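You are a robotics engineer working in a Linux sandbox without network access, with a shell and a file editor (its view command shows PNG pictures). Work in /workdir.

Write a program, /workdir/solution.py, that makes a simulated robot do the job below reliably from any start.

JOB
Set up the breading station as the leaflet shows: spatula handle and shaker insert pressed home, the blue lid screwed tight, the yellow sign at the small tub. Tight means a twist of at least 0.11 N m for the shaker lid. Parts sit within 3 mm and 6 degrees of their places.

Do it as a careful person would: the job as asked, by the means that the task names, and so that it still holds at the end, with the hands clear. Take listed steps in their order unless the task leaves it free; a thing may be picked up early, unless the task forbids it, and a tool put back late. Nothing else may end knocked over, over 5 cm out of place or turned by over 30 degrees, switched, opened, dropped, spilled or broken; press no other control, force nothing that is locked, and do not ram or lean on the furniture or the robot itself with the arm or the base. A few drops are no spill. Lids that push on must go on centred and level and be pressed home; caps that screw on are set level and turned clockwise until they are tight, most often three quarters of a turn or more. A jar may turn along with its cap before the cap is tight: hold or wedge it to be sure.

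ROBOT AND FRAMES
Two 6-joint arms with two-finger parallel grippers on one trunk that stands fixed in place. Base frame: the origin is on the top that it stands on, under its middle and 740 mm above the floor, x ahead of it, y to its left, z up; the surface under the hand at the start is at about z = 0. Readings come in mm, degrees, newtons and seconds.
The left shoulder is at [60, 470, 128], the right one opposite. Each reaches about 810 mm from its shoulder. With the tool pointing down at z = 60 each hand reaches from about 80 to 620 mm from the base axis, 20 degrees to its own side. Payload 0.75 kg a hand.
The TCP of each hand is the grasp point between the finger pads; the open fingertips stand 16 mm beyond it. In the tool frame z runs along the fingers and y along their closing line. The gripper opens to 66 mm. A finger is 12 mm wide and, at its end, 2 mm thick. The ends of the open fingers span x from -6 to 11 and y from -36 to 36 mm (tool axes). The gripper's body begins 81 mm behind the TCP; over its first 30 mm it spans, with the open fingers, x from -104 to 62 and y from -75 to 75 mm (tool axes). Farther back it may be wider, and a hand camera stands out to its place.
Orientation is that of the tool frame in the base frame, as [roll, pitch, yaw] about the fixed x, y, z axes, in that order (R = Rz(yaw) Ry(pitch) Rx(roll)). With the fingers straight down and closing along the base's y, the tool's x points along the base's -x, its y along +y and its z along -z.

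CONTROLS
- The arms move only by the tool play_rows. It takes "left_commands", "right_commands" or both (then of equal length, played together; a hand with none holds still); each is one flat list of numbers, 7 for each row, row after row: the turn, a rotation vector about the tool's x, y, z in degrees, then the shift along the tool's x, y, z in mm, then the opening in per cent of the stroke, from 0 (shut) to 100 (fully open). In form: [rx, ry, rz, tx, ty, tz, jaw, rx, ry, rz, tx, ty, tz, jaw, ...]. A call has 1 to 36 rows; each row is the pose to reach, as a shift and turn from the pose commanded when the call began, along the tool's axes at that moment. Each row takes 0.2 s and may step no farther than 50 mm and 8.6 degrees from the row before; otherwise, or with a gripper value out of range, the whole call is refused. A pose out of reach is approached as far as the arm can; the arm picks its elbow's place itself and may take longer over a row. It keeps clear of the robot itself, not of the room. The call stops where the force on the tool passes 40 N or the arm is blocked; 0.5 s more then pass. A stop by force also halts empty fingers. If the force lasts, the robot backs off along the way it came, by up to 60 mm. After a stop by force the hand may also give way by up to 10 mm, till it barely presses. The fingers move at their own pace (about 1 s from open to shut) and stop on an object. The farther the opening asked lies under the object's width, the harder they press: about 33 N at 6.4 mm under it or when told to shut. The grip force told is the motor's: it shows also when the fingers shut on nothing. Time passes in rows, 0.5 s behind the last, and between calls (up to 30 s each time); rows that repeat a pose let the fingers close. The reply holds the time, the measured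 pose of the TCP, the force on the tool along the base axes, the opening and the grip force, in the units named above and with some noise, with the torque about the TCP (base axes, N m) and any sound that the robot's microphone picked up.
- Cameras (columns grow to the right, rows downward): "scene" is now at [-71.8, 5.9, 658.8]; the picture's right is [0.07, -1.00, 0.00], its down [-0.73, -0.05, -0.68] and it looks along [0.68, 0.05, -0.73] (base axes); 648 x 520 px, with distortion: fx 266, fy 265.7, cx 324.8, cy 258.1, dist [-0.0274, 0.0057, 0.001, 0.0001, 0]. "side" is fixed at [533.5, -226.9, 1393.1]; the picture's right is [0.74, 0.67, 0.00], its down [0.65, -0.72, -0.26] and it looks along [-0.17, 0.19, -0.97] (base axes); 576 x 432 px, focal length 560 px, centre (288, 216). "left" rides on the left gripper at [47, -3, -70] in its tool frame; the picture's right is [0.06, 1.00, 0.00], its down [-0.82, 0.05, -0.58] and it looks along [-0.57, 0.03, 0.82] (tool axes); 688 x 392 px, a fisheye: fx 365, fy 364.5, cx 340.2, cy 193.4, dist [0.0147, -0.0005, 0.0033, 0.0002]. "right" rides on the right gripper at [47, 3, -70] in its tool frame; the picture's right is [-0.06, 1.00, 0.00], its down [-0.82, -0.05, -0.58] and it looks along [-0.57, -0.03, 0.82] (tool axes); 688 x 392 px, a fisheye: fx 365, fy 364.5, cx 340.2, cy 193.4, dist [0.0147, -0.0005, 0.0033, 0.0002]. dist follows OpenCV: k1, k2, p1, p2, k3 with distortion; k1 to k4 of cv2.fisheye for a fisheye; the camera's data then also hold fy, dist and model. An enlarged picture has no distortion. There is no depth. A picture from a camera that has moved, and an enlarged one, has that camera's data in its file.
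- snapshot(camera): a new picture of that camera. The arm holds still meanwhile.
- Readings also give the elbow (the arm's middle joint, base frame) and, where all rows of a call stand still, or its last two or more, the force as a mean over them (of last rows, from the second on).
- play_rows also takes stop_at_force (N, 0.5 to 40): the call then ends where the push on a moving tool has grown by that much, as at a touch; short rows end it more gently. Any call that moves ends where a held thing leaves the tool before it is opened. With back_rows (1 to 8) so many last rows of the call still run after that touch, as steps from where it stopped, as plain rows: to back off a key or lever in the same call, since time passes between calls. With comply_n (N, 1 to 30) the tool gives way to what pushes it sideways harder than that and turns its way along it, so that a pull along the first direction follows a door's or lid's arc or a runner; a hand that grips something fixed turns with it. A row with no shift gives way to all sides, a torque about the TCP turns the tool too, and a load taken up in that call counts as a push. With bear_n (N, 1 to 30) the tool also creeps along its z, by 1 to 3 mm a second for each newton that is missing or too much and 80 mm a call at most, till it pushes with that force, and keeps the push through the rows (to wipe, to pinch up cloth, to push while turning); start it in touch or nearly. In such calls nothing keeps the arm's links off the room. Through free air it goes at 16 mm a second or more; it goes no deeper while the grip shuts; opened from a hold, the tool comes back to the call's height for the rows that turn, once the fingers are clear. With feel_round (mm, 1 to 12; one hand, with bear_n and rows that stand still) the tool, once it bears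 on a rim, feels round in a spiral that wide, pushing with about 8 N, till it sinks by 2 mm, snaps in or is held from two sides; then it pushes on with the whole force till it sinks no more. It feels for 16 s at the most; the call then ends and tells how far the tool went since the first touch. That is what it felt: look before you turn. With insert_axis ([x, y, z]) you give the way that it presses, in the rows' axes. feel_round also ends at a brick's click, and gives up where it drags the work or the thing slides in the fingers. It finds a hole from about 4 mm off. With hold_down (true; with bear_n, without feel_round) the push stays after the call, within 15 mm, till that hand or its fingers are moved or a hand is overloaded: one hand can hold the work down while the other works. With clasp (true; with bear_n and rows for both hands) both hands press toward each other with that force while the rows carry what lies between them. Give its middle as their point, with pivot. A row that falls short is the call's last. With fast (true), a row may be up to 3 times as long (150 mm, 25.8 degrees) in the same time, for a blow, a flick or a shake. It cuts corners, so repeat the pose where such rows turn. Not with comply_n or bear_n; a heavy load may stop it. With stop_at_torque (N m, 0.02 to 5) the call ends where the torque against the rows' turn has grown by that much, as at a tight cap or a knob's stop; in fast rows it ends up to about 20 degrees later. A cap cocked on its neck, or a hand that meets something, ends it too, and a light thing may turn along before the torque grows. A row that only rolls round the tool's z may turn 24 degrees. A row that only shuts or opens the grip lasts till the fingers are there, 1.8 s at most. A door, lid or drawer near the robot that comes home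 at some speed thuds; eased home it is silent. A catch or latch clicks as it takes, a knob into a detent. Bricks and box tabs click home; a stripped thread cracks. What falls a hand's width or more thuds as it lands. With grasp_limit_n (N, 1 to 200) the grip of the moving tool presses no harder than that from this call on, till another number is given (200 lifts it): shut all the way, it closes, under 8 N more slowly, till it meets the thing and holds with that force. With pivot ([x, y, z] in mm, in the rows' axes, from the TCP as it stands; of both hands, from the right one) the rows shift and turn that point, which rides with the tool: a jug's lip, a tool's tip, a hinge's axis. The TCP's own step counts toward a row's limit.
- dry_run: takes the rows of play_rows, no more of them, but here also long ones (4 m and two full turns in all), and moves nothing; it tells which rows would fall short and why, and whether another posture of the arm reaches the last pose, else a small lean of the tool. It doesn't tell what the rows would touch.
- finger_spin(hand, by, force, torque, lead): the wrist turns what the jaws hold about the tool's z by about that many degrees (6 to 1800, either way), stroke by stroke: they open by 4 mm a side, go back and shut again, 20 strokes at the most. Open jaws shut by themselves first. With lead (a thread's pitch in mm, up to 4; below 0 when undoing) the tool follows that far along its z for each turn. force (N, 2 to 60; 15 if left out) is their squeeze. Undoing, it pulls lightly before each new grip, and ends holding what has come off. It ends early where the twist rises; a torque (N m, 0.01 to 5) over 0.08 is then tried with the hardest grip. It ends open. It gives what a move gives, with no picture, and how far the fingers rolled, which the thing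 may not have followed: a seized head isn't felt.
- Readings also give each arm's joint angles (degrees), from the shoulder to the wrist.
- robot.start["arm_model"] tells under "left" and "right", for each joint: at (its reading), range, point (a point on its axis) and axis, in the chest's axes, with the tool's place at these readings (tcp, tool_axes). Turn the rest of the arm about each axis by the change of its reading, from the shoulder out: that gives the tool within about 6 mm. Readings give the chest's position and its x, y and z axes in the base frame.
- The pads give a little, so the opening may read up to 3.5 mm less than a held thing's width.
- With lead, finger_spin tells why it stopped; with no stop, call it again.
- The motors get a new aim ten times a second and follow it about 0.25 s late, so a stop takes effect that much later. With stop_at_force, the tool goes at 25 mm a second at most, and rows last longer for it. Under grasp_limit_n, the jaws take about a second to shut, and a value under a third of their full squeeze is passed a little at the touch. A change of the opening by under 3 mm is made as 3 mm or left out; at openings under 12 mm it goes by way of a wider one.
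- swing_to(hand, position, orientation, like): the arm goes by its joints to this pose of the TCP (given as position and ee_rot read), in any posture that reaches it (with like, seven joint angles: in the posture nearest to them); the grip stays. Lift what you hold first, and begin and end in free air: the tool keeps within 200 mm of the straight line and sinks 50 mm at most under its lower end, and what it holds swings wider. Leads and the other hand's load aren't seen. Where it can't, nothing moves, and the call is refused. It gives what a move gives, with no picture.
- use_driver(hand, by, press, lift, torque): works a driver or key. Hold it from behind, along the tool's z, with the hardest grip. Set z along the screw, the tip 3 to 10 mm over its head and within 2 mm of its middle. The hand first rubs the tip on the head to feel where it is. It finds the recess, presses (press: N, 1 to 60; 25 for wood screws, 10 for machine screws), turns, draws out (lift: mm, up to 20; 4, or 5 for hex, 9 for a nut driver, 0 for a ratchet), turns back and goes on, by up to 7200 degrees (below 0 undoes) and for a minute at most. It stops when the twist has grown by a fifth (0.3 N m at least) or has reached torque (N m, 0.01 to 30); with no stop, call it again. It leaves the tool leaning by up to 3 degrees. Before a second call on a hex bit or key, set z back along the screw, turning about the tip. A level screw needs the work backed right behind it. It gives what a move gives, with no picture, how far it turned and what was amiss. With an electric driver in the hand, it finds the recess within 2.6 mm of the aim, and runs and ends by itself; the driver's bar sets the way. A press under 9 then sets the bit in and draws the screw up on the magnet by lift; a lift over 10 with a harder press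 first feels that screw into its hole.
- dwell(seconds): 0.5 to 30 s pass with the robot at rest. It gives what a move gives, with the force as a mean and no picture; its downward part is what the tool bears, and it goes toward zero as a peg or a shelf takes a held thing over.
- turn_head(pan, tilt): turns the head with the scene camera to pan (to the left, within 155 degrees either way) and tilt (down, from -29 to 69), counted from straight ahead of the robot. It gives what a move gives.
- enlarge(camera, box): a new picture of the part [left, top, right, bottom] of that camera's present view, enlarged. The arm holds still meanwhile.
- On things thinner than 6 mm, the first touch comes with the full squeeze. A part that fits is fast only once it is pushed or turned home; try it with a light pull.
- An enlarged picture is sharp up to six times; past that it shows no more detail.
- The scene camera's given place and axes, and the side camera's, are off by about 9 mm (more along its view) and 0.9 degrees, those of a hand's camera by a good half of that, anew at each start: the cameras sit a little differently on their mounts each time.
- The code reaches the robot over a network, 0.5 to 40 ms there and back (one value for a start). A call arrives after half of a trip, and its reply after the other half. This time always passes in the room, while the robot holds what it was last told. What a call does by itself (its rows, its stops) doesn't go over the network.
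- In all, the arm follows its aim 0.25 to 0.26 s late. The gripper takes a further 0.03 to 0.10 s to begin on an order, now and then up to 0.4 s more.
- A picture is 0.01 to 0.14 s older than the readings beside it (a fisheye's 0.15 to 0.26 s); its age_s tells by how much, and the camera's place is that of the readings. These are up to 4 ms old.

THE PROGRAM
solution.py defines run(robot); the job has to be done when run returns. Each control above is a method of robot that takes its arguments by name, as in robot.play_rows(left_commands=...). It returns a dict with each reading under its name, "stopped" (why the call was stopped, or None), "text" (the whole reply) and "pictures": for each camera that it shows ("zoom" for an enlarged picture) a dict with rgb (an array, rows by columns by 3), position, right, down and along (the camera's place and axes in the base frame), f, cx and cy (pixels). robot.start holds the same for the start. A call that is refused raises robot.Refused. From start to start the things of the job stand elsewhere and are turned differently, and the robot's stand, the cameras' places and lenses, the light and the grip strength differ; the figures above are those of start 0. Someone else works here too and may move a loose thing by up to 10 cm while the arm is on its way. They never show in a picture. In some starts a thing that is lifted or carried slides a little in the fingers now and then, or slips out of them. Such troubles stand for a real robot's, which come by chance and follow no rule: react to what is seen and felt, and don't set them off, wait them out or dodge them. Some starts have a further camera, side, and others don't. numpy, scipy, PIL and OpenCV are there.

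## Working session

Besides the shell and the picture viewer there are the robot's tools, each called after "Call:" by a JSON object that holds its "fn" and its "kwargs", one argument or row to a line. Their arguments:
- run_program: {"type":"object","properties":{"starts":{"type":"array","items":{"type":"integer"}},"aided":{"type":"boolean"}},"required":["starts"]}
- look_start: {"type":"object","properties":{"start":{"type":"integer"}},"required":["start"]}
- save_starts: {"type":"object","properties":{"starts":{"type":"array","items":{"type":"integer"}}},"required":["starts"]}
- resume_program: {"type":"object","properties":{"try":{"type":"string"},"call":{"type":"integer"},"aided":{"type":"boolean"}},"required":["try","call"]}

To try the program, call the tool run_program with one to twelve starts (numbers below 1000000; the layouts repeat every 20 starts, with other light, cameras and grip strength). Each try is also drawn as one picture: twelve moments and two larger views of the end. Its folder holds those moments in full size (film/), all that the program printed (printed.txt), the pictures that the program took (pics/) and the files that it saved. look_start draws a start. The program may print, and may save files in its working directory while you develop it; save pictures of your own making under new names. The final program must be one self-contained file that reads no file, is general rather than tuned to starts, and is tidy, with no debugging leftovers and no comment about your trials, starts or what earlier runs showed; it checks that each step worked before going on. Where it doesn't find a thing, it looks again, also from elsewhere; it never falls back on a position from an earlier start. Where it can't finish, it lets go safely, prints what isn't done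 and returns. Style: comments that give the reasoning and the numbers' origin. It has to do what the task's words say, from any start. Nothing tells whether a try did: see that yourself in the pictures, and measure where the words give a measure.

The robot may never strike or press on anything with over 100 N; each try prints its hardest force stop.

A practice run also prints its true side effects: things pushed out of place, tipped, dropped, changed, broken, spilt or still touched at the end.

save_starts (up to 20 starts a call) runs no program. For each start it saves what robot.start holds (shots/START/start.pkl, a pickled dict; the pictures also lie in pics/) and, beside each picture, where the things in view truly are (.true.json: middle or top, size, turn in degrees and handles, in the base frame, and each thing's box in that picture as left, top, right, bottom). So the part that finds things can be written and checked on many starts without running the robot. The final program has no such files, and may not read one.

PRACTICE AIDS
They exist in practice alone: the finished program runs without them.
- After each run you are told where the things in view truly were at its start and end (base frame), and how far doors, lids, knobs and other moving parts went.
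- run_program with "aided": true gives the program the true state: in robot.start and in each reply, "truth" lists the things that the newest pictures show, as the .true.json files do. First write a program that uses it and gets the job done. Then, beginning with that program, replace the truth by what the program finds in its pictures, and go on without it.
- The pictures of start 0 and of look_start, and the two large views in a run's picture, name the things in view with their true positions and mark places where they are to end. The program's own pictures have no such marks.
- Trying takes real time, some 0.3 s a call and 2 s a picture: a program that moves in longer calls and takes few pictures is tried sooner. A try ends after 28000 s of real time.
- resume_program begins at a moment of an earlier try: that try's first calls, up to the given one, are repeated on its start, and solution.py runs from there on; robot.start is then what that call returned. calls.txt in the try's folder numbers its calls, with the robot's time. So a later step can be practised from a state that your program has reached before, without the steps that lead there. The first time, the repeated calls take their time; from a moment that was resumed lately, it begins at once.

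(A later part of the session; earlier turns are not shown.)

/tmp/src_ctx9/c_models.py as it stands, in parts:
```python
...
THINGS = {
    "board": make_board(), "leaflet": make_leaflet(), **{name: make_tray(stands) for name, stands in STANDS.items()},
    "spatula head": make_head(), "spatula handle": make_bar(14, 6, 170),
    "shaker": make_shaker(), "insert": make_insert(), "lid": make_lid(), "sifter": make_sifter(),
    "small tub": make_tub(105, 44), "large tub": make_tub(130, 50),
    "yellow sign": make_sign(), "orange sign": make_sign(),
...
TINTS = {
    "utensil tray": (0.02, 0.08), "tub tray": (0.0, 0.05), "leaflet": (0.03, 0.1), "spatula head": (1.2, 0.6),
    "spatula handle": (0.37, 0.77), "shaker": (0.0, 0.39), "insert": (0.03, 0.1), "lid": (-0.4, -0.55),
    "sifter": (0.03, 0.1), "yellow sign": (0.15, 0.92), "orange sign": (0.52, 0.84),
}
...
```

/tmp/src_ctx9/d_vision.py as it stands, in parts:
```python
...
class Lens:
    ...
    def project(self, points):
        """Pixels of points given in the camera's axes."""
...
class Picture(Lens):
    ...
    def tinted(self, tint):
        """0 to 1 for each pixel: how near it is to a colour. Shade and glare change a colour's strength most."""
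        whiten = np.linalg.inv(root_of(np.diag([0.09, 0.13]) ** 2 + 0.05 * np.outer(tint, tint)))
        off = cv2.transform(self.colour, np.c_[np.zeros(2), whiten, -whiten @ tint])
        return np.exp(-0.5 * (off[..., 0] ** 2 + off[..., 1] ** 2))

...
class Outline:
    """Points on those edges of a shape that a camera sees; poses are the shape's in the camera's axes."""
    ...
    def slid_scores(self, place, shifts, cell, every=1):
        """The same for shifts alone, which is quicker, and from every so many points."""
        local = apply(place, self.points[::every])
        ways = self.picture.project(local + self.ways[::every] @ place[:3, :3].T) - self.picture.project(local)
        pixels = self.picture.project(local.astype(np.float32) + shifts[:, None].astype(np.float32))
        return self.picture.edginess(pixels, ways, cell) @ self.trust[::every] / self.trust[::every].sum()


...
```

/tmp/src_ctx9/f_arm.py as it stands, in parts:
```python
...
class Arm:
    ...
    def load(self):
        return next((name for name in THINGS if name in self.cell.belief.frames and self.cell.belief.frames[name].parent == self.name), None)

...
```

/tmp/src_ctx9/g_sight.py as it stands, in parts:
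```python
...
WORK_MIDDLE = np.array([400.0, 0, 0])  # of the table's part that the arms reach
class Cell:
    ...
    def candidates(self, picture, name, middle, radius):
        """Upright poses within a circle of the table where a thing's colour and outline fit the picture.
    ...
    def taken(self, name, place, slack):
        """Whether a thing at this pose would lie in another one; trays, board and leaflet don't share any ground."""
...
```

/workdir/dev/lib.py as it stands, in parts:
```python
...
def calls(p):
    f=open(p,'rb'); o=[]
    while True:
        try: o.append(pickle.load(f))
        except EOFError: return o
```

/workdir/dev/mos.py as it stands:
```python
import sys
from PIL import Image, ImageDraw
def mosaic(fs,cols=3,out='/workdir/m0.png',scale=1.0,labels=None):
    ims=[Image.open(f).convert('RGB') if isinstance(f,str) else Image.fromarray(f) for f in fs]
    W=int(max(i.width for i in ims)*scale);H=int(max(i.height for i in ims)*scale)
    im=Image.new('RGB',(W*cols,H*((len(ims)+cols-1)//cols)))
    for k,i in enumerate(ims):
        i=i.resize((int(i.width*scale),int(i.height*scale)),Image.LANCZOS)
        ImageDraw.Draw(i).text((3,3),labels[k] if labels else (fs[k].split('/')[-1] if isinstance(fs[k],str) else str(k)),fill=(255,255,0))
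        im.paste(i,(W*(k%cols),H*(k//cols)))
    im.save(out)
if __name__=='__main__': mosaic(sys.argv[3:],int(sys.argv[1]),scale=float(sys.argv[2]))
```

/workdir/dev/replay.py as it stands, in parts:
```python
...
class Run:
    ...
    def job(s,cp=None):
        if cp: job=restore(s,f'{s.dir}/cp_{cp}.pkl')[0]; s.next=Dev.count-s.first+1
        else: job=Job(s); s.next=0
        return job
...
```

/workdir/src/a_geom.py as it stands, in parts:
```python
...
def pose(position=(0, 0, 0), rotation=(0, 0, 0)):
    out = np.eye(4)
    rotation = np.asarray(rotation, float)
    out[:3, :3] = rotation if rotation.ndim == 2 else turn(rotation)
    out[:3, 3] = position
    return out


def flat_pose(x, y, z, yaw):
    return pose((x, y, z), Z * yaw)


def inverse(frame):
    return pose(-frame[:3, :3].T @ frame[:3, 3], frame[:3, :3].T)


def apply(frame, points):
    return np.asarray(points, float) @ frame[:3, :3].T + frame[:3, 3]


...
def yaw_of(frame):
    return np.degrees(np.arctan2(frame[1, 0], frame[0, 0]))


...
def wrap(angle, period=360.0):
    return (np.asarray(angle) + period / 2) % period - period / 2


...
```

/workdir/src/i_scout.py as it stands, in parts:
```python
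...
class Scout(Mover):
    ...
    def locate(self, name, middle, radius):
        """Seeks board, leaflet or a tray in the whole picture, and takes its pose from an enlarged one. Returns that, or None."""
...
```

```bash
cd /workdir && cat src/d_vision.py && head -90 runs/027_start5003/log.txt | cut -c1-170
```

```text
# ---------------------------------------------------------------------------------------------
# Vision: a shape's edges are laid over a picture and moved till they lie on the picture's edges.
# ---------------------------------------------------------------------------------------------

class Lens:
    def __init__(self, data):
        axes = np.c_[data["right"], data["down"], data["along"]]
        self.stated = pose(data["position"], Rotation.from_matrix(axes).as_matrix())
        self.focal = np.array([data["f"], data.get("fy", data["f"])])
        self.centre = np.array([data["cx"], data["cy"]]) - 0.5  # array indices count from a pixel's middle
        self.model, self.dist = data.get("model"), data.get("dist")
        self.size = np.array(data["rgb"].shape[1::-1])

    def project(self, points):
        """Pixels of points given in the camera's axes."""
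        x, y, z = points[..., 0], points[..., 1], points[..., 2]
        if self.model == "fisheye":
            radius = np.sqrt(x * x + y * y) + 1e-9
            angle = np.arctan2(radius, z)
            square = np.minimum(angle * angle, 2.0)
            k = [float(v) for v in self.dist]
            scale = angle * (1 + square * (k[0] + square * (k[1] + square * (k[2] + square * k[3])))) / radius
            x, y = x * scale, y * scale
        else:
            z = np.maximum(z, 1.0)
            x, y = x / z, y / z
            if self.model == "radial":
                k1, k2, p1, p2 = (float(v) for v in self.dist[:4])
                square = x * x + y * y
                scale = 1 + square * (k1 + square * k2)
                x, y = (x * scale + 2 * p1 * x * y + p2 * (square + 2 * x * x),
                        y * scale + 2 * p2 * x * y + p1 * (square + 2 * y * y))
        return np.stack([x * float(self.focal[0]) + float(self.centre[0]), y * float(self.focal[1]) + float(self.centre[1])], -1)

    def inside(self, pixels, margin=3):
        return ((pixels >= margin) & (pixels <= self.size - 1 - margin)).all(-1)


class Picture(Lens):
    BINS = 8  # directions in which edges are told apart

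    def __init__(self, data):
        super().__init__(data)
        self.rgb = data["rgb"]  #DBG
        # Logarithms make an edge equally strong in light and in shade; the offset keeps the grain of dark parts down.
        red, green, blue = cv2.split(np.log(cv2.GaussianBlur(data["rgb"].astype(np.float32), (0, 0), 0.9) + 25))
        self.colour = cv2.merge([(red + green + blue) / 3, 1.2 * (red - green), 1.2 * ((red + green) / 2 - blue)])
        self.slopes = [cv2.Sobel(self.colour, cv2.CV_32F, *order, scale=0.125) for order in ((1, 0), (0, 1))]
        self.grain = max(float(np.median(np.linalg.norm(self.slopes[0][::3, ::3], axis=2))), 0.002)
        self.maps = {}

    def likeness(self, strength):
        """0 to 1: how far a colour slope stands out of the grain."""
        return strength ** 2 / (strength ** 2 + (3 * self.grain + 0.004) ** 2)

    def edge_map(self, cell):
        """For each direction, how much of an edge lies within about one cell (a power of two, in pixels)."""
        if cell not in self.maps:
            if cell == 1:
                dx, dy = self.slopes
                xx, xy, yy = (cv2.transform(a * b, np.ones((1, 3), np.float32)) for a, b in ((dx, dx), (dx, dy), (dy, dy)))
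                layers = []
                for k in range(self.BINS):
                    angle = 2 * np.pi * k / self.BINS
                    lead = (xx - yy) * float(np.cos(angle)) + xy * float(2 * np.sin(angle))
                    aligned = np.maximum(lead, 0) / (xx + yy + 1e-9)
                    layers.append((self.likeness(np.sqrt(xx + yy)) * aligned ** 3 * 255).astype(np.uint8))
                peaks = np.array(layers)
            else:
                self.edge_map(cell // 2)
                finer = self.maps[cell // 2][0]
                finer = np.pad(finer, ((0, 0), (0, finer.shape[1] % 2), (0, finer.shape[2] % 2)))
                peaks = np.maximum(np.maximum(finer[:, ::2, ::2], finer[:, 1::2, ::2]),
                                   np.maximum(finer[:, ::2, 1::2], finer[:, 1::2, 1::2]))
            soft = np.array([cv2.GaussianBlur(layer, (3, 3), 0.7) for layer in peaks])
            # The border stands for all that lies outside the picture: neither for nor against a match.
            self.maps[cell] = peaks, np.pad(soft, ((0, 0), (1, 1), (1, 1)), constant_values=int(soft.mean()) + 25)
        return self.maps[cell][1]

    def edginess(self, pixels, ways, cell):
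        """0 to 1 for each pixel: whether an edge that runs its way lies within about one cell."""
        layers = self.edge_map(cell)
        _, rows, columns = layers.shape
        layer = np.rint(np.arctan2(ways[..., 0], -ways[..., 1]) * (self.BINS / np.pi)).astype(np.int32) % self.BINS
        column = np.clip((pixels[..., 0] + 0.5) / cell + 1, 0, columns - 1).astype(np.int32)
        row = np.clip((pixels[..., 1] + 0.5) / cell + 1, 0, rows - 1).astype(np.int32)
        return layers.take((layer * rows + row) * columns + column) / np.float32(255)

    def sample(self, image, pixels):
        pixels = pixels.astype(np.float32)
        return cv2.remap(image, pixels[..., 0], pixels[..., 1], cv2.INTER_LINEAR, borderMode=cv2.BORDER_REPLICATE)

    def tinted(self, tint):
        """0 to 1 for each pixel: how near it is to a colour. Shade and glare change a colour's strength most."""
        whiten = np.linalg.inv(root_of(np.diag([0.09, 0.13]) ** 2 + 0.05 * np.outer(tint, tint)))
        off = cv2.transform(self.colour, np.c_[np.zeros(2), whiten, -whiten @ tint])
        return np.exp(-0.5 * (off[..., 0] ** 2 + off[..., 1] ** 2))

    def nearest_edges(self, pixels, normals, reach):
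        """For each pixel, the offset along its normal of the best edge within reach, and that edge's likeness."""
        steps = np.arange(-np.ceil(reach) - 1, np.ceil(reach) + 1.1, 0.5)
        line = pixels[:, None] + steps[:, None] * normals[:, None]
        along = normals[:, None, ::-1] * [1, -1]
        dx, dy = (sum(self.sample(slope, line + k * along) for k in (-2, 0, 2)) / 3 for slope in self.slopes)
        across = np.linalg.norm(dx * normals[:, None, :1] + dy * normals[:, None, 1:], axis=2)
        sideways = np.linalg.norm(dx * along[..., :1] + dy * along[..., 1:], axis=2)
        middle, before, after = across[:, 1:-1], across[:, :-2], across[:, 2:]
        peak = (middle >= before) & (middle > after) & (sideways[:, 1:-1] < 0.7 * middle)
        merit = peak * self.likeness(middle) * middle ** 0.4 * np.exp(-(steps[1:-1] / reach) ** 2 * 1.5)
        rows, best = np.arange(len(pixels)), merit.argmax(1)
        a, b, c = before[rows, best], middle[rows, best], after[rows, best]
        offsets = steps[1:-1][best] + 0.25 * np.clip((c - a) / np.maximum(2 * b - a - c, 1e-9), -1, 1)
        return offsets, peak[rows, best] * self.likeness(b)


def hidden(points, faces):
    """Which points (camera axes) lie behind one of the faces."""
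    rays = unit(points).astype(np.float32)
    normal = unit(np.cross(faces[:, 2] - faces[:, 0], faces[:, 3] - faces[:, 1]))
    height = np.einsum("ij,ij->i", normal, faces[:, 0])
    # Only faces turned to the camera and near the points' line of sight can matter.
    sight = unit(rays.mean(0))
    middles = unit(faces.mean(1))
    spans = np.arccos(np.clip(np.einsum("ijk,ik->ij", unit(faces), middles).min(1), -1, 1))
    near = np.arccos(np.clip(middles @ sight, -1, 1)) < spans + np.arccos(np.clip((rays @ sight).min(), -1, 1))
    keep = near & (height < 0)
    faces, normal, height = faces[keep], normal[keep].astype(np.float32), height[keep].astype(np.float32)
    # The point is brought 0.8 mm nearer, so that the faces it lies on do not hide it.
    behind = (points - 0.8 * rays).astype(np.float32) @ normal.T < height
    for k in range(4):
        behind &= rays @ np.cross(faces[:, k], faces[:, (k + 1) % 4]).T.astype(np.float32) <= 0
    return behind.any(1)


class Outline:
    """Points on those edges of a shape that a camera sees; poses are the shape's in the camera's axes."""

    def __init__(self, picture, shape, place, screens, count=260, margin=3):
        self.picture = picture
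        ends = apply(place, shape.edges)
        facing = np.einsum("ijk,ik->ij", shape.normals @ place[:3, :3].T, unit(ends.mean(1))) < 0
        trust = np.where(facing.all(1), shape.trust[:, 1], shape.trust[:, 0]) * facing.any(1)
        # Candidates lie evenly along the edges, about a millimetre apart; they are thinned out in the picture.
        length = np.linalg.norm(ends[:, 1] - ends[:, 0], axis=1) * (trust > 0)
        run = np.cumsum(length)
        marks = (np.arange(1200) + 0.5) * run[-1] / 1200
        edge = np.minimum(np.searchsorted(run, marks), len(run) - 1)
        share = 1 - (run[edge] - marks) / np.maximum(length[edge], 1e-9)
        way = shape.edges[edge, 1] - shape.edges[edge, 0]
        self.points, self.ways, self.trust = shape.edges[edge, 0] + way * share[:, None], unit(way), trust[edge]
        self.outward = unit(shape.normals[edge].sum(1))
        local = apply(place, self.points)
        pixels = picture.project(local)
        extent = np.linalg.norm(picture.project(apply(place, self.points + self.ways * 0.1)) - pixels, axis=1) * run[-1] / 120
        extent *= picture.inside(pixels, margin) & (local[:, 2] > 15)
        self.keep(self.spread(extent, 2 * count))
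        if len(self.points):
            faces = screens if shape.milky else np.concatenate([apply(place, shape.faces), screens])
            self.keep(np.flatnonzero(~hidden(apply(place, self.points), faces)))
        self.keep(self.spread(np.full(len(self.points), 3.0), count))

    @staticmethod
    def spread(extent, count):
        """Indices of at most count points, at least 3 pixels apart."""
        run = np.cumsum(extent)
        if not len(run) or run[-1] < 3:
            return np.zeros(0, int)
        return np.unique(np.searchsorted(run, np.arange(1.5, run[-1], max(3.0, run[-1] / count))))

    def keep(self, index):
        for name in ("points", "ways", "trust", "outward"):
            setattr(self, name, getattr(self, name)[index])

    def lay(self, place):
        """Pixels, their normals, and how far each moves along its normal per mm and degree of the shape."""
        local = apply(place, self.points)
        pixels = self.picture.project(local)
        slope = np.stack([self.picture.project(local + axis * 0.01) - pixels for axis in np.eye(3)], -1) * 100
        way = unit(np.einsum("ijk,ik->ij", slope, self.ways @ place[:3, :3].T))
        normals = way[:, ::-1] * [1, -1]
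        pull = np.einsum("ij,ijk->ik", normals, slope)
        return pixels, normals, np.c_[pull, np.radians(np.cross(local - place[:3, 3], pull))]

    def weigh(self, place, covariance):
        """Points that alone fix some way of moving, like those on a slot's short ends, count for more."""
        moves = self.lay(place)[2] @ root_of(covariance)
        leverage = np.einsum("ij,ji->i", moves, np.linalg.solve((moves.T * self.trust) @ moves / len(moves) + np.eye(6), moves.T))
        self.worth = self.trust * np.clip((leverage + 0.01) / (np.median(leverage) + 0.01), 0.5, 5.0) ** 0.8
        self.worth /= self.worth.sum()

    def scores(self, place, steps, cell):
        """How well the outline lies on the picture's edges after each of many steps."""
        both = (np.r_[self.points, self.points + self.ways] @ place[:3, :3].T).astype(np.float32)
        count, out = len(self.points), []
        for part in np.array_split(steps, len(steps) // 400 + 1):
            turns = Rotation.from_rotvec(part[:, 3:], degrees=True).as_matrix().astype(np.float32)
            pixels = self.picture.project(both @ turns.transpose(0, 2, 1) + (place[:3, 3] + part[:, None, :3]).astype(np.float32))
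            out.append(self.picture.edginess(pixels[:, :count], pixels[:, count:] - pixels[:, :count], cell) @ self.worth)
        return np.concatenate(out)

    def slid_scores(self, place, shifts, cell, every=1):
        """The same for shifts alone, which is quicker, and from every so many points."""
        local = apply(place, self.points[::every])
        ways = self.picture.project(local + self.ways[::every] @ place[:3, :3].T) - self.picture.project(local)
        pixels = self.picture.project(local.astype(np.float32) + shifts[:, None].astype(np.float32))
        return self.picture.edginess(pixels, ways, cell) @ self.trust[::every] / self.trust[::every].sum()


def root_of(covariance):
    values, vectors = np.linalg.eigh(covariance)
    return vectors * np.sqrt(np.maximum(values, 1e-10))


def search(picture, shape, place, covariance, screens, keep, effort=6000):
    """Steps from the expected pose at which the shape may lie, best first.
    The ways in which the pose is uncertain are tried from coarse to fine."""
    outline = Outline(picture, shape, place, screens, count=160, margin=-20)
    if len(outline.points) < 12:
        return []
    outline.weigh(place, covariance)
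    root = root_of(covariance)
    moves = outline.lay(place)[2] @ root
    _, spread, axes = np.linalg.svd(moves / np.sqrt(len(moves)), full_matrices=False)
    spread = np.maximum(spread, 1e-3)  # pixels per standard deviation
    if spread[0] < 1.2:
        return [np.zeros(6)]
    root = root @ axes.T
    cell = 1
    while cell < 16 and np.prod(np.maximum(5 * spread / cell, 1)) > effort:
        cell *= 2
    random = np.random.default_rng(0)
    count = int(np.clip(1.5 * np.prod(np.maximum(5 * spread / cell, 1)), 150, 5 * effort))
    tries = random.uniform(-1, 1, (count, 6)) * np.where(spread > cell / 4, 3.0, 0.0)
    tries[0] = 0

    def best(tries, cell, number):
        score = outline.scores(place, tries @ root.T, cell) - 0.004 * (tries ** 2).sum(1)
        order, chosen = np.argsort(-score)[:600], []
        while len(order) and len(chosen) < number:
            chosen.append(order[0])
            order = order[np.linalg.norm((tries[order] - tries[order[0]]) * spread, axis=1) > cell + 0.5]
        return tries[chosen], score[chosen]

    tries, score = best(tries, cell, 30)
    for cell in [c for c in (16, 8, 4, 2, 1) if c <= cell] + [1]:
        jitter = random.normal(size=(len(tries), 50, 6)) * np.minimum(0.6 * cell / spread, 0.8)
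        jitter[:, 0] = 0
        tries, score = best((tries[:, None] + jitter).reshape(-1, 6), cell, 10 + cell)
    return [root @ t for t, s in zip(tries[:keep], score[:keep]) if s > score[0] - 0.12]


class Match:
    """A shape drawn onto a picture's edges from a first guess (Gauss-Newton, held by the prior)."""

    def __init__(self, picture, shape, place, covariance, screens, step):
        prior = np.linalg.inv(covariance + 1e-8 * np.eye(6))
        self.step, self.quality, self.merit, self.count = step, 0.0, -1.0, 0
        for reaches in ((4.0, 3.0), (2.5, 2.0, 2.0)):
            outline = Outline(picture, shape, moved(place, self.step), screens)
            if len(outline.points) < 12:
                return
            for reach in reaches:
                pixels, normals, moves = outline.lay(moved(place, self.step))
                offsets, likeness = picture.nearest_edges(pixels, normals, reach)
                # An edge is good to 0.4 pixel, the shapes to 0.15 mm; neighbours err alike, so all count as 40 at most.
                scatter = np.hypot(0.4, 0.15 * np.linalg.norm(moves[:, :3], axis=1))
                # The shape may be 0.35 mm thicker or thinner along each axis, which must not pass for distance or turn.
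                swell = 0.35 * (moves[:, :3] @ moved(place, self.step)[:3, :3]) * outline.outward
                left = offsets
                for _ in range(4):
                    agree = 1 / (1 + (left / np.maximum(scatter, reach / 3)) ** 2) ** 2
                    weight = outline.trust * likeness * agree / scatter ** 2 * min(0.4, 40 / len(moves))
                    swelling = np.linalg.solve((swell.T * weight) @ swell + np.eye(3), swell.T * weight)
                    weighed = moves.T * weight - (moves.T * weight) @ swell @ swelling
                    self.information, pull = weighed @ moves, weighed @ offsets
                    change = np.linalg.solve(self.information + prior, pull - prior @ self.step)
                    left = offsets - moves @ change
                    left = left - swell @ (swelling @ left)
                self.evidence = pull + self.information @ self.step
                self.step = self.step + change
        self.outline, self.offsets, self.weight = outline, left, weight
        fits = likeness * np.exp(-0.5 * (self.offsets / (scatter + 0.5)) ** 2)
        self.count = len(moves)
        outline.weigh(place, covariance)
        self.quality = float(fits @ outline.worth)
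        self.surprise = float(self.step @ prior @ self.step)
        self.merit = self.quality - 0.004 * self.surprise


def match(picture, shape, place, covariance, screens, keep=4):
    """The best match of a shape near its expected pose, or None if too little of it is in view."""
    found = [Match(picture, shape, place, covariance, screens, step)
             for step in search(picture, shape, place, covariance, screens, keep)]
    best = max(found, key=lambda m: m.merit, default=None)
    return best if best is not None and best.merit > -1 else None
   1.0   0.1          #1 play_rows l 2  F[-6.4, 10.0, -8.1] T[-0.03, -0.01, -0.02] w65.9  
   1.0   0.1          lag [-0.3  0.1 -3.1  0.2  0.1 -0. ]
   5.2   0.1          #2 play_rows l 18  F[3.7, 3.7, 5.5] T[0.12, 0.0, 0.13] w65.9  
   5.2   0.1          lag [ 0.   0.2  2.7  0.1 -0.   0.2]
   6.3   0.2          #3 play_rows r 3  F[6.8, 8.6, 3.8] T[0.06, -0.15, 0.04] w65.9  
   6.3   0.2          lag [ 0.9  0.  -1.8 -0.1  0.1  0. ]
  10.7   0.2          #4 play_rows r 18  F[5.1, -1.7, 4.8] T[0.12, 0.1, -0.12] w65.9  
  10.7   0.2          lag [ 0.2  0.6  1.7 -0.2  0.1 -0. ]
  11.8   0.2          #5 turn_head r 0 {'pan': 5, 'tilt': 58} F[4.4, -2.2, 3.2] T[0.09, 0.04, -0.11] w65.9  
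  12.8   0.3    picture 1 scene f 316
  12.8   0.3    picture 2 scene f 316
  12.8   0.6       seek board [355. 117.   0.] -90 0.82 -> 0.68
  12.8   0.7       seek board [457. -65.   0.] -90 0.78 -> 0.42
  12.8   0.8       seek board [416. -65.   0.] 98 0.77 -> 0.41
  12.8   0.9       seek board [315. 117.   0.] 82 0.76 -> 0.36
  12.8   0.9    picture 3 scene f 1100
  12.8   1.2       board: q 0.88 n 260 sur 0 step [-0.1 -0.   0.1] [-0.  0. -0.]
  12.8   1.2    enter board [334.5 115.1   0. ] -89.9
  12.8   1.2    picture 4 scene f 316
  12.8   1.5       seek leaflet [569. 109.   0.] -85 0.81 -> 0.85
  12.8   1.6       seek leaflet [569. 129.   0.] -98 0.78 -> 0.87
  12.8   1.7       seek leaflet [668. 109.   0.] 92 0.77 -> 0.67
  12.8   1.7       seek leaflet [688. 149.   0.] 85 0.75 -> 0.61
  12.8   1.8    picture 5 scene f 730
  12.8   2.0       leaflet: q 0.74 n 260 sur 0 step [ 0.1  0.1 -0.3] [0.1 0.1 0.2]
  12.8   2.0    enter leaflet [584.5 112.1  -0. ] -87.7
  12.8   2.1    picture 6 scene f 316
  12.8   2.4       seek utensil tray [ 469. -210.    0.] 97 0.67 -> 0.38
  12.8   2.6       seek utensil tray [ 489. -190.    0.] 83 0.64 -> 0.42
  12.8   2.7       seek utensil tray [ 429. -210.    0.] 145 0.61 -> 0.27
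  12.8   2.8       seek utensil tray [ 369. -210.    0.] 42 0.60 -> 0.20
  12.8   2.8    picture 7 scene f 316
  12.8   3.1       seek utensil tray [ 469. -210.    0.] 97 0.67 -> 0.41
  12.8   3.3       seek utensil tray [ 489. -190.    0.] 83 0.64 -> 0.41
  12.8   3.4       seek utensil tray [ 429. -210.    0.] 145 0.61 -> 0.25
  12.8   3.4       seek utensil tray [ 369. -210.    0.] 42 0.60 -> 0.24
  17.5   3.5          #14 turn_head r 0 {'pan': 20, 'tilt': 50} F[3.6, -2.1, 2.8] T[0.07, 0.03, -0.09] w65.9  
  18.5   3.5    picture 8 scene f 316
  18.5   3.6    picture 9 scene f 316
  18.5   3.9       seek utensil tray [ 457. -218.    0.] 102 0.64 -> 0.45
  18.5   4.0    picture 10 scene f 999
  18.5   4.2       utensil tray 0: 0.33 0.01
  18.5   4.3       utensil tray 180: 0.28 0.04
  18.5   4.4       tub tray 0: 0.41 0.18
  18.5   4.4       tub tray 180: 0.28 0.32
  18.5   4.5       tub tray: q 0.41 n 260 sur 0 step [ 0.3 -0.1 -0.3] [-0.  -0.1  0. ]
  18.5   4.5    enter tub tray [ 468.7 -193.2   -0. ] 99.1
  18.5   4.6       seek large tub [ 390. -135.    4.] 9 0.65 -> 0.46
  18.5   4.7       seek large tub [ 421. -160.    4.] 9 0.64 -> 0.34
  18.5   4.7       seek large tub [ 415. -135.    4.] 9 0.63 -> 0.35
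  18.5   4.8       large tub: q 0.46 n 260 sur 0 step [ 1.3 -0.3 -1.5] [-0.  -0.2  0. ]
  18.5   4.8    enter large tub [ 385.6 -135.4    4. ] 99.6
  18.5   4.9       seek small tub [ 401. -142.    4.] 11 0.84 -> 0.51
  18.5   4.9       seek small tub [ 388. -149.    4.] 6 0.78 -> 0.61
  18.5   5.0       seek small tub [ 401. -124.    4.] 6 0.77 -> 0.48
  18.5   5.0       small tub: q 0.65 n 260 sur 0 step [-3.   0.9  3.5] [0.1 0.5 0. ]
  18.5   5.0    enter small tub [ 377.5 -142.7    4.6] 98.9
  18.5   5.1       yellow sign: q 0.17 n 62 sur 1 step [-0.3 -1.9 -0. ] [ 0.4 -0.1  0.3]
  18.5   5.2       seek yellow sign [ 295. -140.    4.] 9 0.46 -> 0.43
  18.5   5.2       seek yellow sign [ 301. -146.    4.] 0 0.45 -> 0.44
  18.5   5.3       seek yellow sign [ 298. -146.    4.] 171 0.43 -> 0.38
  18.5   5.3       orange sign: q 0.17 n 62 sur 1 step [-0.3 -1.9 -0. ] [ 0.4 -0.1  0.3]
  18.5   5.5       seek orange sign [ 554. -326.    0.] 154 0.68 -> 0.77
  18.5   5.5       seek orange sign [ 520. -307.    4.] 154 0.67 -> 0.77
  18.5   5.6       seek orange sign [ 567. -332.    0.] 154 0.67 -> 0.77
  18.5   5.6       orange sign: q 0.70 n 66 sur 0 step [-0.5  0.1 -0.9] [-0.1  0.1 -0.1]
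  18.5   5.6    enter orange sign [ 552.8 -325.    -0. ] 151.8
  18.5   5.7    picture 11 scene f 316
  18.5   6.0       seek utensil tray [340. 471.   0.] 88 0.65 -> 0.49
  18.5   6.1    picture 12 scene f 1058
  18.5   6.3       utensil tray 0: 0.43 0.25
  18.5   6.4       utensil tray 180: 0.51 0.20
  18.5   6.4       utensil tray: q 0.50 n 260 sur 0 step [-0.2 -0.2  0.2] [0. 0. 0.]
  18.5   6.4    enter utensil tray [337.7 471.2   0. ] -95.1
  18.5   6.5       seek sifter [269. 556.   4.] 84 0.62 -> 0.45
  18.5   6.6       seek sifter [224. 422.   4.] 84 0.61 -> 0.44
  18.5   6.7       seek sifter [269. 556.   4.] 0 0.59 -> 0.46
  18.5   6.7       sifter: q 0.48 n 260 sur 1 step [ 3.6  5.2 -6.3] [ 0.4 -0.5 -0.3]
  18.5   6.7    enter sifter [280.  559.6   3.6] -94.9
  18.5   6.8       seek shaker [177. 527.   0.] 64 0.31 -> 0.21
  18.5   6.9       seek shaker [203. 399.   4.] 77 0.31 -> 0.26
  18.5   7.0       seek shaker [177. 527.   0.] 0 0.29 -> 0.22
  18.5   7.2       seek insert [208. 589.   4.] 0 0.32 -> 0.31
  18.5   7.2       seek insert [209. 594.   4.] 0 0.30 -> 0.31
  18.5   7.3       spatula head: q 0.18 n 122 sur 11 step [-4.1  0.4 -0.5] [-0.2 -3.4  0.1]
  18.5   7.4       spatula handle: q 0.09 n 106 sur 0 step [-0.4  0.1 -0.1] [ 0.2 -0.5 -0.2]
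  18.5   8.1       seek spatula handle [240. 341.   0.] 75 0.14 -> 0.20
  18.5   8.1       seek spatula handle [252. 351.   0.] 120 0.13 -> 0.23
  18.5   8.2       seek spatula handle [238. 338.   0.] 90 0.13 -> 0.20
  24.6   8.2          #21 turn_head r 0 {'pan': 5, 'tilt': 58} F[2.2, -1.0, 1.7] T[0.02, -0.02, -0.16] w65.9  
```

```bash
cd /workdir && ls runs/027_start5003/raw | head -12; python3 dev/mos.py 2 1.3 runs/027_start5003/raw/00[1-6]* ; ls m0.png
```

```text
001_scene.jpg
002_scene.jpg
003_scene.jpg
004_scene.jpg
005_scene.jpg
006_scene.jpg
007_scene.jpg
008_scene.jpg
009_scene.jpg
010_scene.jpg
011_scene.jpg
012_scene.jpg
m0.png
```

```bash
cd /workdir && python3 dev/mos.py 2 1.2 runs/027_start5003/raw/006* runs/027_start5003/raw/009* runs/027_start5003/raw/010* runs/027_start5003/raw/012*; python3 - <<'E'
import pickle
f=open('/workdir/runs/027_start5003/calls.pkl','rb')
n=0
seen={}
while n<30:
    name,k,r=pickle.load(f); n+=1
    for t in r.get('truth',[]):
        if t['name'] not in seen: seen[t['name']]=t; print(t['name'],t['centre'],t['yaw'])
E
```

```text
breading board [323.0, 117.0, 27.0] -90.0
small breading tub [250.0, 534.0, 26.0] -95.0
mayo sign [230.0, 415.0, 25.0] -95.0
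large breading tub [414.0, 510.0, 29.0] -95.0
crumbs sign [310.0, 408.0, 25.0] -95.0
crumb sifter [392.0, -149.0, 33.0] -81.0
spatula head [305.0, -271.0, 42.0] -81.0
herb shaker [270.0, -148.0, 50.0] -81.0
spatula handle [427.0, -260.0, 89.0] -81.0
shaker insert [189.0, -166.0, 10.0] -81.0
shaker lid [211.0, -264.0, 17.0] -81.0
utensil tray [315.0, -207.0, 22.0] -81.0
breading station leaflet [573.0, 117.0, 133.0] -90.0
tub tray [336.0, 482.0, 7.0] -95.0
```

View /workdir/m0.png

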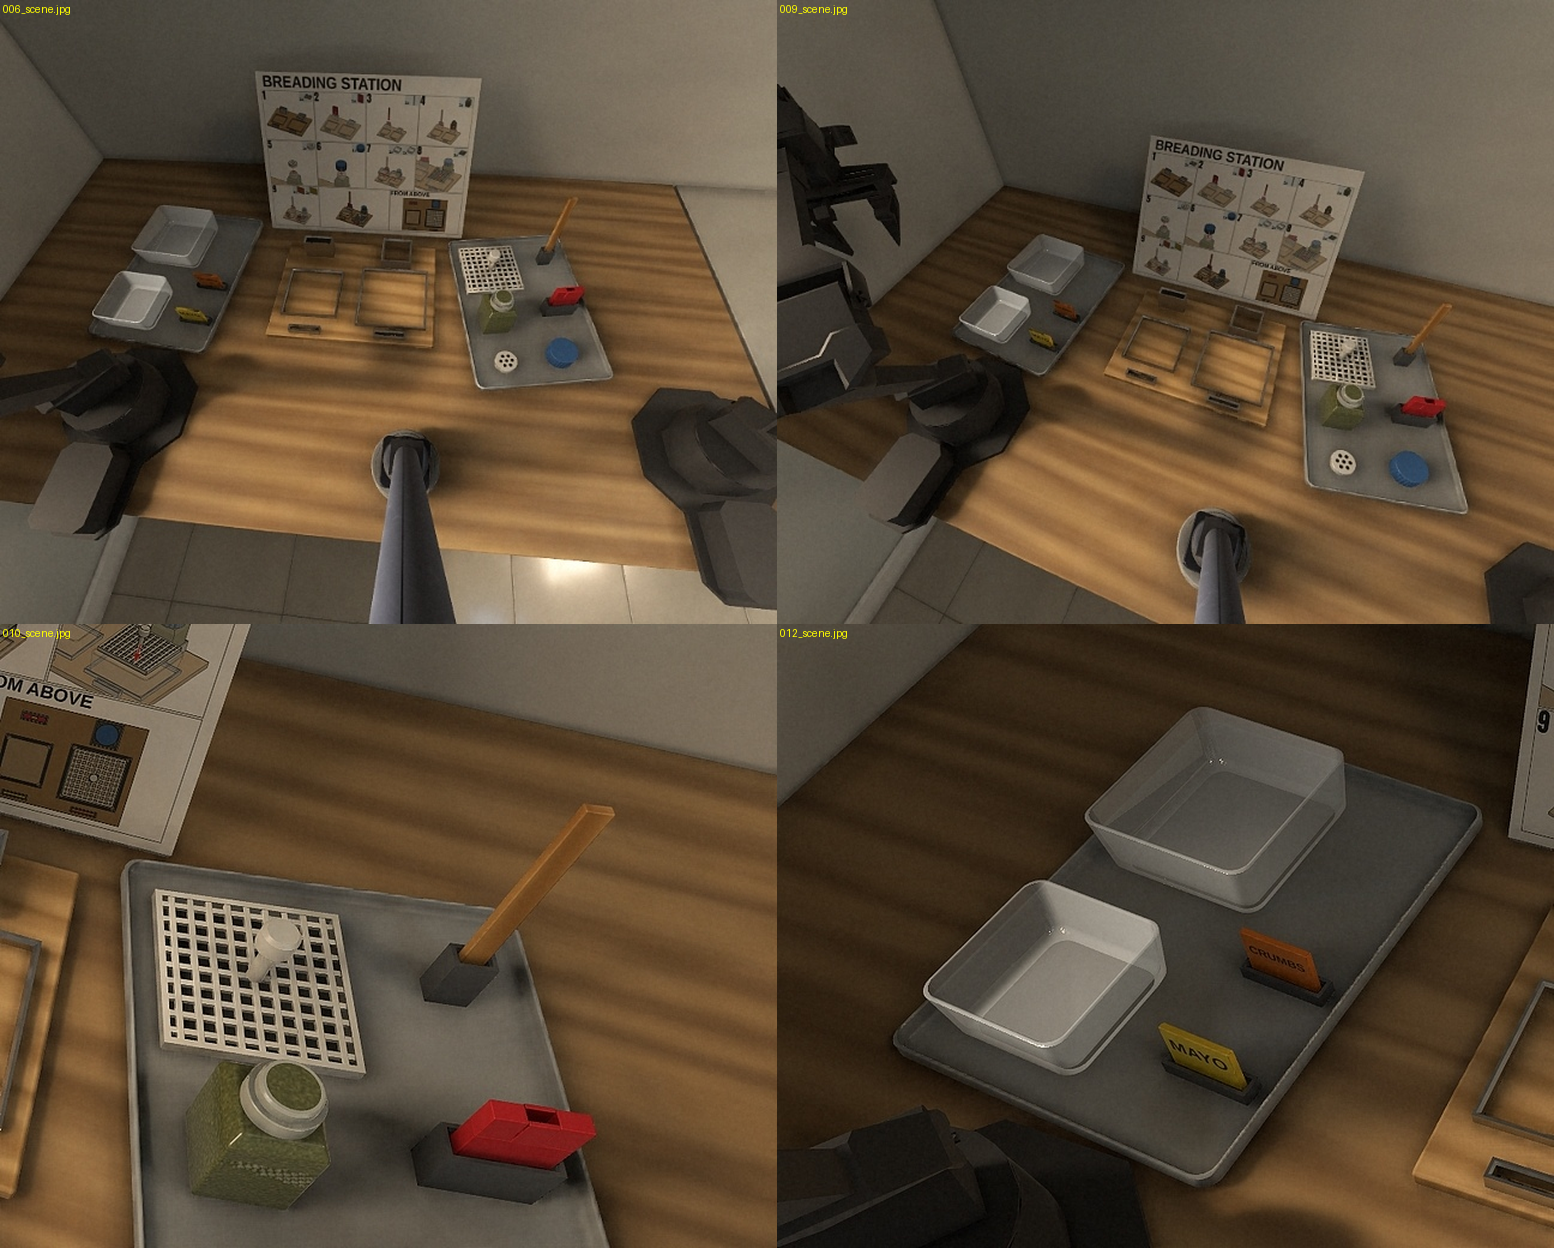

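```bash
cd /workdir && cat src/c_models.py | sed -n 1,175p
```

```text
# ---------------------------------------------------------------------------------------------
# The things of the job. All sizes were measured from close-up pictures of them. Each thing's origin
# is the middle of its foot, and its x runs along its longer side.
# ---------------------------------------------------------------------------------------------

BOARD_TOP, TRAY_FLOOR = 12.0, 4.0
# Middle (x, y), outer size, top and wall of each holder on the board and each stand on the trays.
HOLDERS = {
    "spatula head": (-85.2, 84.0, 58.0, 20.9, 54.0, 4.5),
    "shaker": (74.3, 83.8, 59.9, 59.9, 35.6, 4.5),
    "small tub": (-82.1, -18.3, 107.2, 107.2, 19.3, 4.4),
    "large tub": (74.3, -18.4, 132.2, 132.2, 19.3, 4.4),
    "yellow sign": (-82.1, -101.7, 58.8, 13.6, 23.8, 3.9),
    "orange sign": (74.2, -101.7, 58.8, 13.6, 23.8, 3.9),
}
STANDS = {
    "utensil tray": [(62.1, -21.2, 58.1, 19.0, 40.0, 4.0), (70.3, 100.0, 24.0, 16.0, 43.5, 4.0)],
    "tub tray": [(75.0, -100.2, 60.2, 14.6, 14.0, 4.0), (75.0, -20.0, 60.2, 14.6, 14.0, 4.0)],
}


class Thing:
    """period is the turn about z after which it looks the same, 0 for a round thing. Where its outline is the same
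    upside down, patterns tell which way up it is: dark points in print, a hole or a hollow, as many light ones
    beside them, and the face's normal."""

    def __init__(self, shape, blocks, period, patterns=()):
        self.shape, self.blocks, self.period, self.patterns = shape, np.array(blocks), period, patterns
        corners = self.blocks.reshape(-1, 3)
        self.low, self.high = corners.min(0), corners.max(0)
        self.middle = (self.low + self.high) / 2
        self.corners = block(*(self.high - self.low)[:2], self.low[2], self.high[2], *self.middle[:2])

    def upside_down(self, place):
        return place @ pose(Z * self.high[2], X * 180)


def add_holder(shape, holder, foot, wall_trust, top_trust, throat_trust):
    x, y, width, depth, top, wall = holder
    chamfer = 2.2
    rings = [rect(width - 2 * inset, depth - 2 * inset, z, x, y)
             for inset, z in ((0, foot), (0, top), (wall - chamfer, top), (wall, top - chamfer), (wall, foot))]
    shape.skin(rings, [wall_trust, top_trust, (throat_trust[0], 0.2 * throat_trust[1]), throat_trust, UNSEEN],
               [wall_trust, UNSEEN, UNSEEN, UNSEEN])
    return walls(rings[0], rings[1], wall)


def make_board():
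    # The board and its holders' walls are wood on wood; only the grey rims stand out well.
    shape, blocks = Shape().skin([rect(310, 230, 0), rect(310, 230, BOARD_TOP)]), [block(310, 230, 0, BOARD_TOP)]
    for holder in HOLDERS.values():
        blocks += add_holder(shape, holder, BOARD_TOP, (0.15, 0), SHARP, SHARP)
    return Thing(shape, blocks, 360)


def make_tray(stands):
    rings = [rect(241 - inset, 331 - inset, z, corner=12) for inset, z in ((4, 8.7), (0, 12.7), (4, 14.7))]
    shape = Shape().skin(rings, [UNSEEN, (0.5, 0.5), UNSEEN], solid=False)
    blocks = [block(241, 331, 0, TRAY_FLOOR)] + walls(rect(241, 331, 0), rect(241, 331, 14), 6)
    for stand in stands:
        blocks += add_holder(shape, stand, TRAY_FLOOR, OUTLINE, FAINT, UNSEEN)
    return Thing(shape, blocks, 360)


def make_leaflet():
    # A sheet that leans back by 30 degrees on its stand.
    sheet = np.array([[[210, y + 3, z], [-210, y + 3, z], [-210, y, z], [210, y, z]] for y, z in ((-98, 1), (55, 265))], float)
    bulk = np.r_[rect(420, 193, 0), rect(420, 44, 265, y=75)]
    return Thing(Shape().skin(sheet, [OUTLINE, SHARP], [SHARP]), [bulk], 360)


def make_head():
    blade = [rect(39.6, 2.4, 0), rect(47.6, 5.9, 4.6), rect(47.6, 10.9, 18.5), rect(47.6, 10.9, 55)]
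    shape = Shape().skin(blade, [OUTLINE] * 3 + [UNSEEN], [OUTLINE, FAINT, FAINT])
    top = np.array([[23.8, 5.45], [7.45, 5.45], [7.45, 6.0]])  # it is a little thicker round the socket
    top = np.r_[top, top[::-1] * [-1, 1]]
    shape.skin([np.c_[np.r_[top, -top], np.full(12, z)] for z in (55, 75)], [UNSEEN, FAINT], [OUTLINE])
    return Thing(shape.mark(rect(14.9, 6.4, 75), SHARP), [block(47.6, 10.9, 0, 75)], 180)


def make_bar(width, depth, height, patterns=()):
    shape = Shape().skin([rect(width, depth, z, corner=0.8) for z in (0, height)], [OUTLINE, FAINT], [OUTLINE])
    return Thing(shape, [block(width, depth, 0, height)], 180, patterns)


def make_sign():
    word, blank = (np.array([[x, 0, z] for x in range(-16, 17, 2) for z in heights]) for heights in ((27, 30), (21, 37)))
    return make_bar(50, 5, 42, [(word + 2.5 * side, blank + 2.5 * side, side) for side in (Y, -Y)])


def make_shaker():
    shape = Shape().skin([rect(side, side, z, corner=2) for side, z in ((49.5, 0), (49.5, 63), (40, 71.8))],
                         [OUTLINE] * 3, [OUTLINE] * 2)
    neck = [(19.7, 71.8), (19.7, 81.5), (18.6, 82.6), (16, 82.6), (16, 89.4), (14.9, 90.5), (12.9, 90.5)]
    shape.skin([circle(*ring) for ring in neck], [OUTLINE, (1, 0.3), (1, 0.3), (0.5, 0.2), (1, 0.3), (1, 0.3), SHARP],
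               [OUTLINE, OUTLINE, UNSEEN, OUTLINE, OUTLINE, UNSEEN])
    return Thing(shape, [block(49.5, 49.5, 0, 68), block(34, 34, 68, 90.5)], 90)


def make_insert():
    shape = Shape().skin([circle(19.5, 0), circle(19.5, 9.6), circle(18.7, 10.4)], [OUTLINE, (1, 0.2), (1, 0.5)], [OUTLINE, UNSEEN])
    shape.mark(circle(2.7, 10.4, sides=12), SHARP)
    return Thing(shape, [block(36, 36, 0, 10.4)], 0, [(circle(1, 10.4), circle(5.5, 10.4), Z)])


def make_lid():
    shape = Shape().skin([circle(24.6, 0), circle(24.6, 24)], [OUTLINE, FAINT], [OUTLINE])
    return Thing(shape, [block(46, 46, 0, 24)], 0, [(circle(14, 0), circle(22.3, 0), -Z)])


def make_sifter():
    shape = Shape().skin([rect(112.7, 112.7, 0), rect(112.7, 112.7, 8.6)], [(0.5, 0), SHARP], [OUTLINE])
    knob = [(5.1, 8.6), (5.1, 38.3), (7.9, 38.3), (11.2, 41.4), (11.2, 53.8), (7.9, 58)]
    shape.skin([circle(*ring, sides=24) for ring in knob], [UNSEEN] * 2 + [OUTLINE] * 4, [OUTLINE, UNSEEN] + [OUTLINE] * 3)
    return Thing(shape.mark(rect(104, 104, 8.6), (0.5, 0.5)), [block(112.7, 112.7, 0, 8.6), block(22, 22, 8.6, 58)], 90)


def make_tub(side, height):
    # The walls, 2.7 thick, draw in by 4.5 toward the foot.
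    rings = [rect(side - 9, side - 9, 6, corner=12), rect(side, side, height, corner=12),
             rect(side - 5.4, side - 5.4, height, corner=9.3), rect(side - 24.7, side - 24.7, 2.5, corner=9.4)]
    shape = Shape(milky=True).skin(rings, [OUTLINE, FAINT, OUTLINE, (0.5, 0.5)], [OUTLINE, UNSEEN, UNSEEN])
    foot = side - 10
    return Thing(shape, [block(foot, foot, 0, 2.5)] + walls(rect(foot, foot, 0), rect(side, side, height), 2.7), 90)


THINGS = {
    "board": make_board(), "leaflet": make_leaflet(), **{name: make_tray(stands) for name, stands in STANDS.items()},
    "spatula head": make_head(), "spatula handle": make_bar(14, 6, 170),
    "shaker": make_shaker(), "insert": make_insert(), "lid": make_lid(), "sifter": make_sifter(),
    "small tub": make_tub(105, 44), "large tub": make_tub(130, 50),
    "yellow sign": make_sign(), "orange sign": make_sign(),
}
REVERSIBLE = "spatula handle"  # its ends are alike, and either snaps in
# Their colours in the pictures, as red against green and yellow against blue (see Picture).
TINTS = {
    "utensil tray": (0.02, 0.08), "tub tray": (0.0, 0.05), "leaflet": (0.03, 0.1), "spatula head": (1.2, 0.6),
    "spatula handle": (0.37, 0.77), "shaker": (0.0, 0.39), "insert": (0.03, 0.1), "lid": (-0.4, -0.55),
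    "sifter": (0.03, 0.1), "yellow sign": (0.15, 0.92), "orange sign": (0.52, 0.84),
}


# ---------------------------------------------------------------------------------------------
# The gripper, in the tool's axes.
# ---------------------------------------------------------------------------------------------

STROKE, TIP = 66.0, 16.0
# Cross-sections of a finger as its camera shows them: z, least and most x, inner and outer face from the jaw's opening.
FINGER = [(-66, -23, 27, 2, 22), (-50, -21, 29, 2, 22), (-41, -19, 21, 1.7, 21), (-28, -15.1, 17.8, 3.1, 18.6), (TIP, -1.5, 8.9, -0.1, 0.3)]
# Rail, camera, motor bracket and wrist; together they fill the span that is given for the gripper's body.
BODY = np.array([block(60, 150, -115, -81), block(48, 56, -115, -58, x=48), block(104, 70, -140, -83, x=-52), block(80, 80, -235, -115)])


def finger_rings(opening, side):
    return [rect(high - low, outer - inner, z, (high + low) / 2, side * (opening + inner + outer) / 2)
            for z, low, high, inner, outer in FINGER]


@functools.lru_cache(maxsize=8)
def finger_shape(opening):
    shape = Shape()
    for side in (1, -1):
        shape.skin(finger_rings(opening, side), [UNSEEN] * 4 + [OUTLINE], [UNSEEN] * 3 + [OUTLINE])
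    return shape


@functools.cache
def finger_blocks(opening):
    out = []
    for side in (1, -1):
        rings = finger_rings(opening, side)
        out += [np.r_[rings[3], rings[4]], np.r_[rings[1], rings[3]], np.r_[rings[1] - 31 * Z, rings[1]]]
    return np.array(out)
```

```bash
cd /workdir && cat dev/lib.py dev/sub.py; cat > dev/t20.py <<'E'
exec(open('/workdir/dev/replay.py').read())
R=Run('027_start5003'); job=R.job(); cell=job.cell
p=R.view(job,6)
t=p.tinted(TINTS['utensil tray'])
view=inverse(job.belief.pose('view'))
for c in ([327,-207,0],[340,482,0]):
    px=p.project(apply(view,np.array(c)+np.outer([0.2,.5,.8],Z)*THINGS['utensil tray'].high[2]))
    print(px.round(), [cv2.blur(t,(24,24))[int(b),int(a)] for a,b in px])
cv2.imwrite('/workdir/m0.png',cv2.resize((t*255).astype(np.uint8),None,fx=1.5,fy=1.5))
E
python3 dev/t20.py
```

```text
import os
os.environ['OMP_NUM_THREADS']=os.environ['OPENBLAS_NUM_THREADS']='1'
import pickle,sys,time,json,glob
for f in sorted(glob.glob('/workdir/src/*.py')): exec(compile(open(f).read(),f,'exec'))
sys.path.insert(0,'/workdir/dev')
from mos import mosaic
np.set_printoptions(suppress=True,linewidth=190,precision=2)
TRUE={'breading board':'board','small breading tub':'small tub','mayo sign':'yellow sign','large breading tub':'large tub','crumbs sign':'orange sign','crumb sifter':'sifter','spatula head':'spatula head','herb shaker':'shaker','spatula handle':'spatula handle','shaker insert':'insert','shaker lid':'lid','utensil tray':'utensil tray','tub tray':'tub tray','breading station leaflet':'leaflet'}
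def truth_of(start):
    tr={}
    for f in glob.glob(f'/workdir/shots/{start%20}/pics/*.true.json'):
        for t in json.load(open(f))['things']:
            if t['name'] in TRUE: tr[TRUE[t['name']]]=flat_pose(*t['centre'][:2],t['foot_top_z'][0],t['yaw'])
    return tr
def draw(rgb,ms,k=2):
    im=np.ascontiguousarray((255*(rgb/255.)**0.7).astype(np.uint8)); im=cv2.resize(im,None,fx=k,fy=k,interpolation=cv2.INTER_CUBIC)
    for m,place in ms:
        px,n,_=m.outline.lay(place)
        for p,o,w in zip(px,m.offsets,m.weight):
            cv2.circle(im,tuple(np.rint((p*k+(k-1)/2)*4).astype(int)),5,(0,255,0) if abs(o)<1 and w>0 else (255,0,255),-1,cv2.LINE_AA,2)
    return im
def calls(p):
    f=open(p,'rb'); o=[]
    while True:
        try: o.append(pickle.load(f))
        except EOFError: return o
def sub(f,a,b,n=1):
    f='/workdir/'+f; s=open(f).read(); assert a in s,(f,a); open(f,'w').write(s.replace(a,b,n))
def cut(f,a,b,new):
    f='/workdir/'+f; s=open(f).read(); i=s.index(a); j=s.index(b,i) if b else len(s); open(f,'w').write(s[:i]+new+s[j:])
[[429. 259.]
 [431. 257.]
 [432. 253.]] [np.float32(0.45587078), np.float32(0.4718023), np.float32(0.5207245)]
[[149. 235.]
 [147. 232.]
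 [144. 229.]] [np.float32(0.816001), np.float32(0.85642326), np.float32(0.878909)]
```

```bash
cd /workdir && cat > dev/t20.py <<'E'
exec(open('/workdir/dev/replay.py').read())
R=Run('027_start5003'); job=R.job(); cell=job.cell
p=R.view(job,6)
view=inverse(job.belief.pose('view'))
th=THINGS['utensil tray']
for c,yaw in (([315,-207,0],-81),([336,482,0],-95),([469,-210,0],97)):
  for anchor in (c,[400,100,0]):
    place=view@flat_pose(*anchor,yaw)
    o=Outline(p,th.shape,place,np.zeros((0,4,3)),count=120,margin=-500)
    g=np.array(np.meshgrid(np.arange(-40,41,10),np.arange(-40,41,10),0)).reshape(3,-1).T+np.array(c)-anchor
    s=o.slid_scores(place,g@view[:3,:3].T,8); print(c,anchor,s.max().round(2),g[s.argmax()]+anchor)
E
python3 dev/t20.py
```

```text
[315, -207, 0] [315, -207, 0] 0.77 [ 345 -227    0]
[315, -207, 0] [400, 100, 0] 0.71 [ 345 -227    0]
[336, 482, 0] [336, 482, 0] 0.68 [366 472   0]
[336, 482, 0] [400, 100, 0] 0.65 [366 482   0]
[469, -210, 0] [469, -210, 0] 0.74 [ 459 -210    0]
[469, -210, 0] [400, 100, 0] 0.73 [ 459 -210    0]
```

```bash
cd /workdir && cat > dev/t20.py <<'E'
exec(open('/workdir/dev/replay.py').read())
R=Run('027_start5003'); job=R.job(); cell=job.cell
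VERBOSE[0]=False
R.view(job,1); R.next=1
job.locate('board',WORK_MIDDLE,450); job.locate('leaflet',WORK_MIDDLE,450)
p=R.view(job,6)
c=sorted(cell.candidates(p,'utensil tray',WORK_MIDDLE,650),key=lambda c:-c[0])
for s,g,(pitch,step) in c[:25]: print(round(s,2),g[:3,3].round(),round(yaw_of(g)),round(pitch),round(step),cell.taken('utensil tray',g,1.5*pitch))
print(job.belief.pose('board')[:3,3],job.belief.pose('leaflet')[:3,3])
for s,g,(pitch,step) in c:
    if np.linalg.norm(g[:2,3]-[340,-220])<35 and abs(wrap(yaw_of(g)+81,360))<12: print('true',round(s,2),g[:3,3].round(),round(yaw_of(g)),cell.taken('utensil tray',g,1.5*pitch))
E
python3 dev/t20.py
```

```text
0.76 [649. 129.   0.] -83 20 7 True
0.76 [589. 169.   0.] 14 20 7 True
0.75 [569. 169.   0.] 14 20 7 True
0.75 [589. 189.   0.] 14 20 7 True
0.75 [649. 129.   0.] -76 20 7 True
0.75 [589. 129.   0.] -166 20 7 True
0.74 [629. 109.   0.] -76 20 7 True
0.74 [649. 109.   0.] -76 20 7 True
0.74 [669. 129.   0.] -76 20 7 True
0.73 [669. 129.   0.] -83 20 7 True
0.73 [609. 129.   0.] -166 20 7 True
0.73 [569. 189.   0.] 14 20 7 True
0.73 [649. 149.   0.] -83 20 7 True
0.73 [609. 169.   0.] 14 20 7 True
0.73 [ 449. -191.    0.] 104 20 7 True
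0.72 [629.  29.   0.] -97 20 7 True
0.72 [589. 109.   0.] -166 20 7 True
0.72 [ 469. -191.    0.] 104 20 7 True
0.72 [649. 129.   0.] -90 20 7 True
0.72 [629. 129.   0.] -76 20 7 True
0.72 [609. 189.   0.] 14 20 7 True
0.72 [589.  49.   0.] -166 20 7 True
0.72 [629. 129.   0.] -83 20 7 True
0.72 [669. 129.   0.] -90 20 7 True
0.72 [589.  49.   0.] 14 20 7 True
[335.05 110.72   0.01] [585.07 112.04  -0.01]
```

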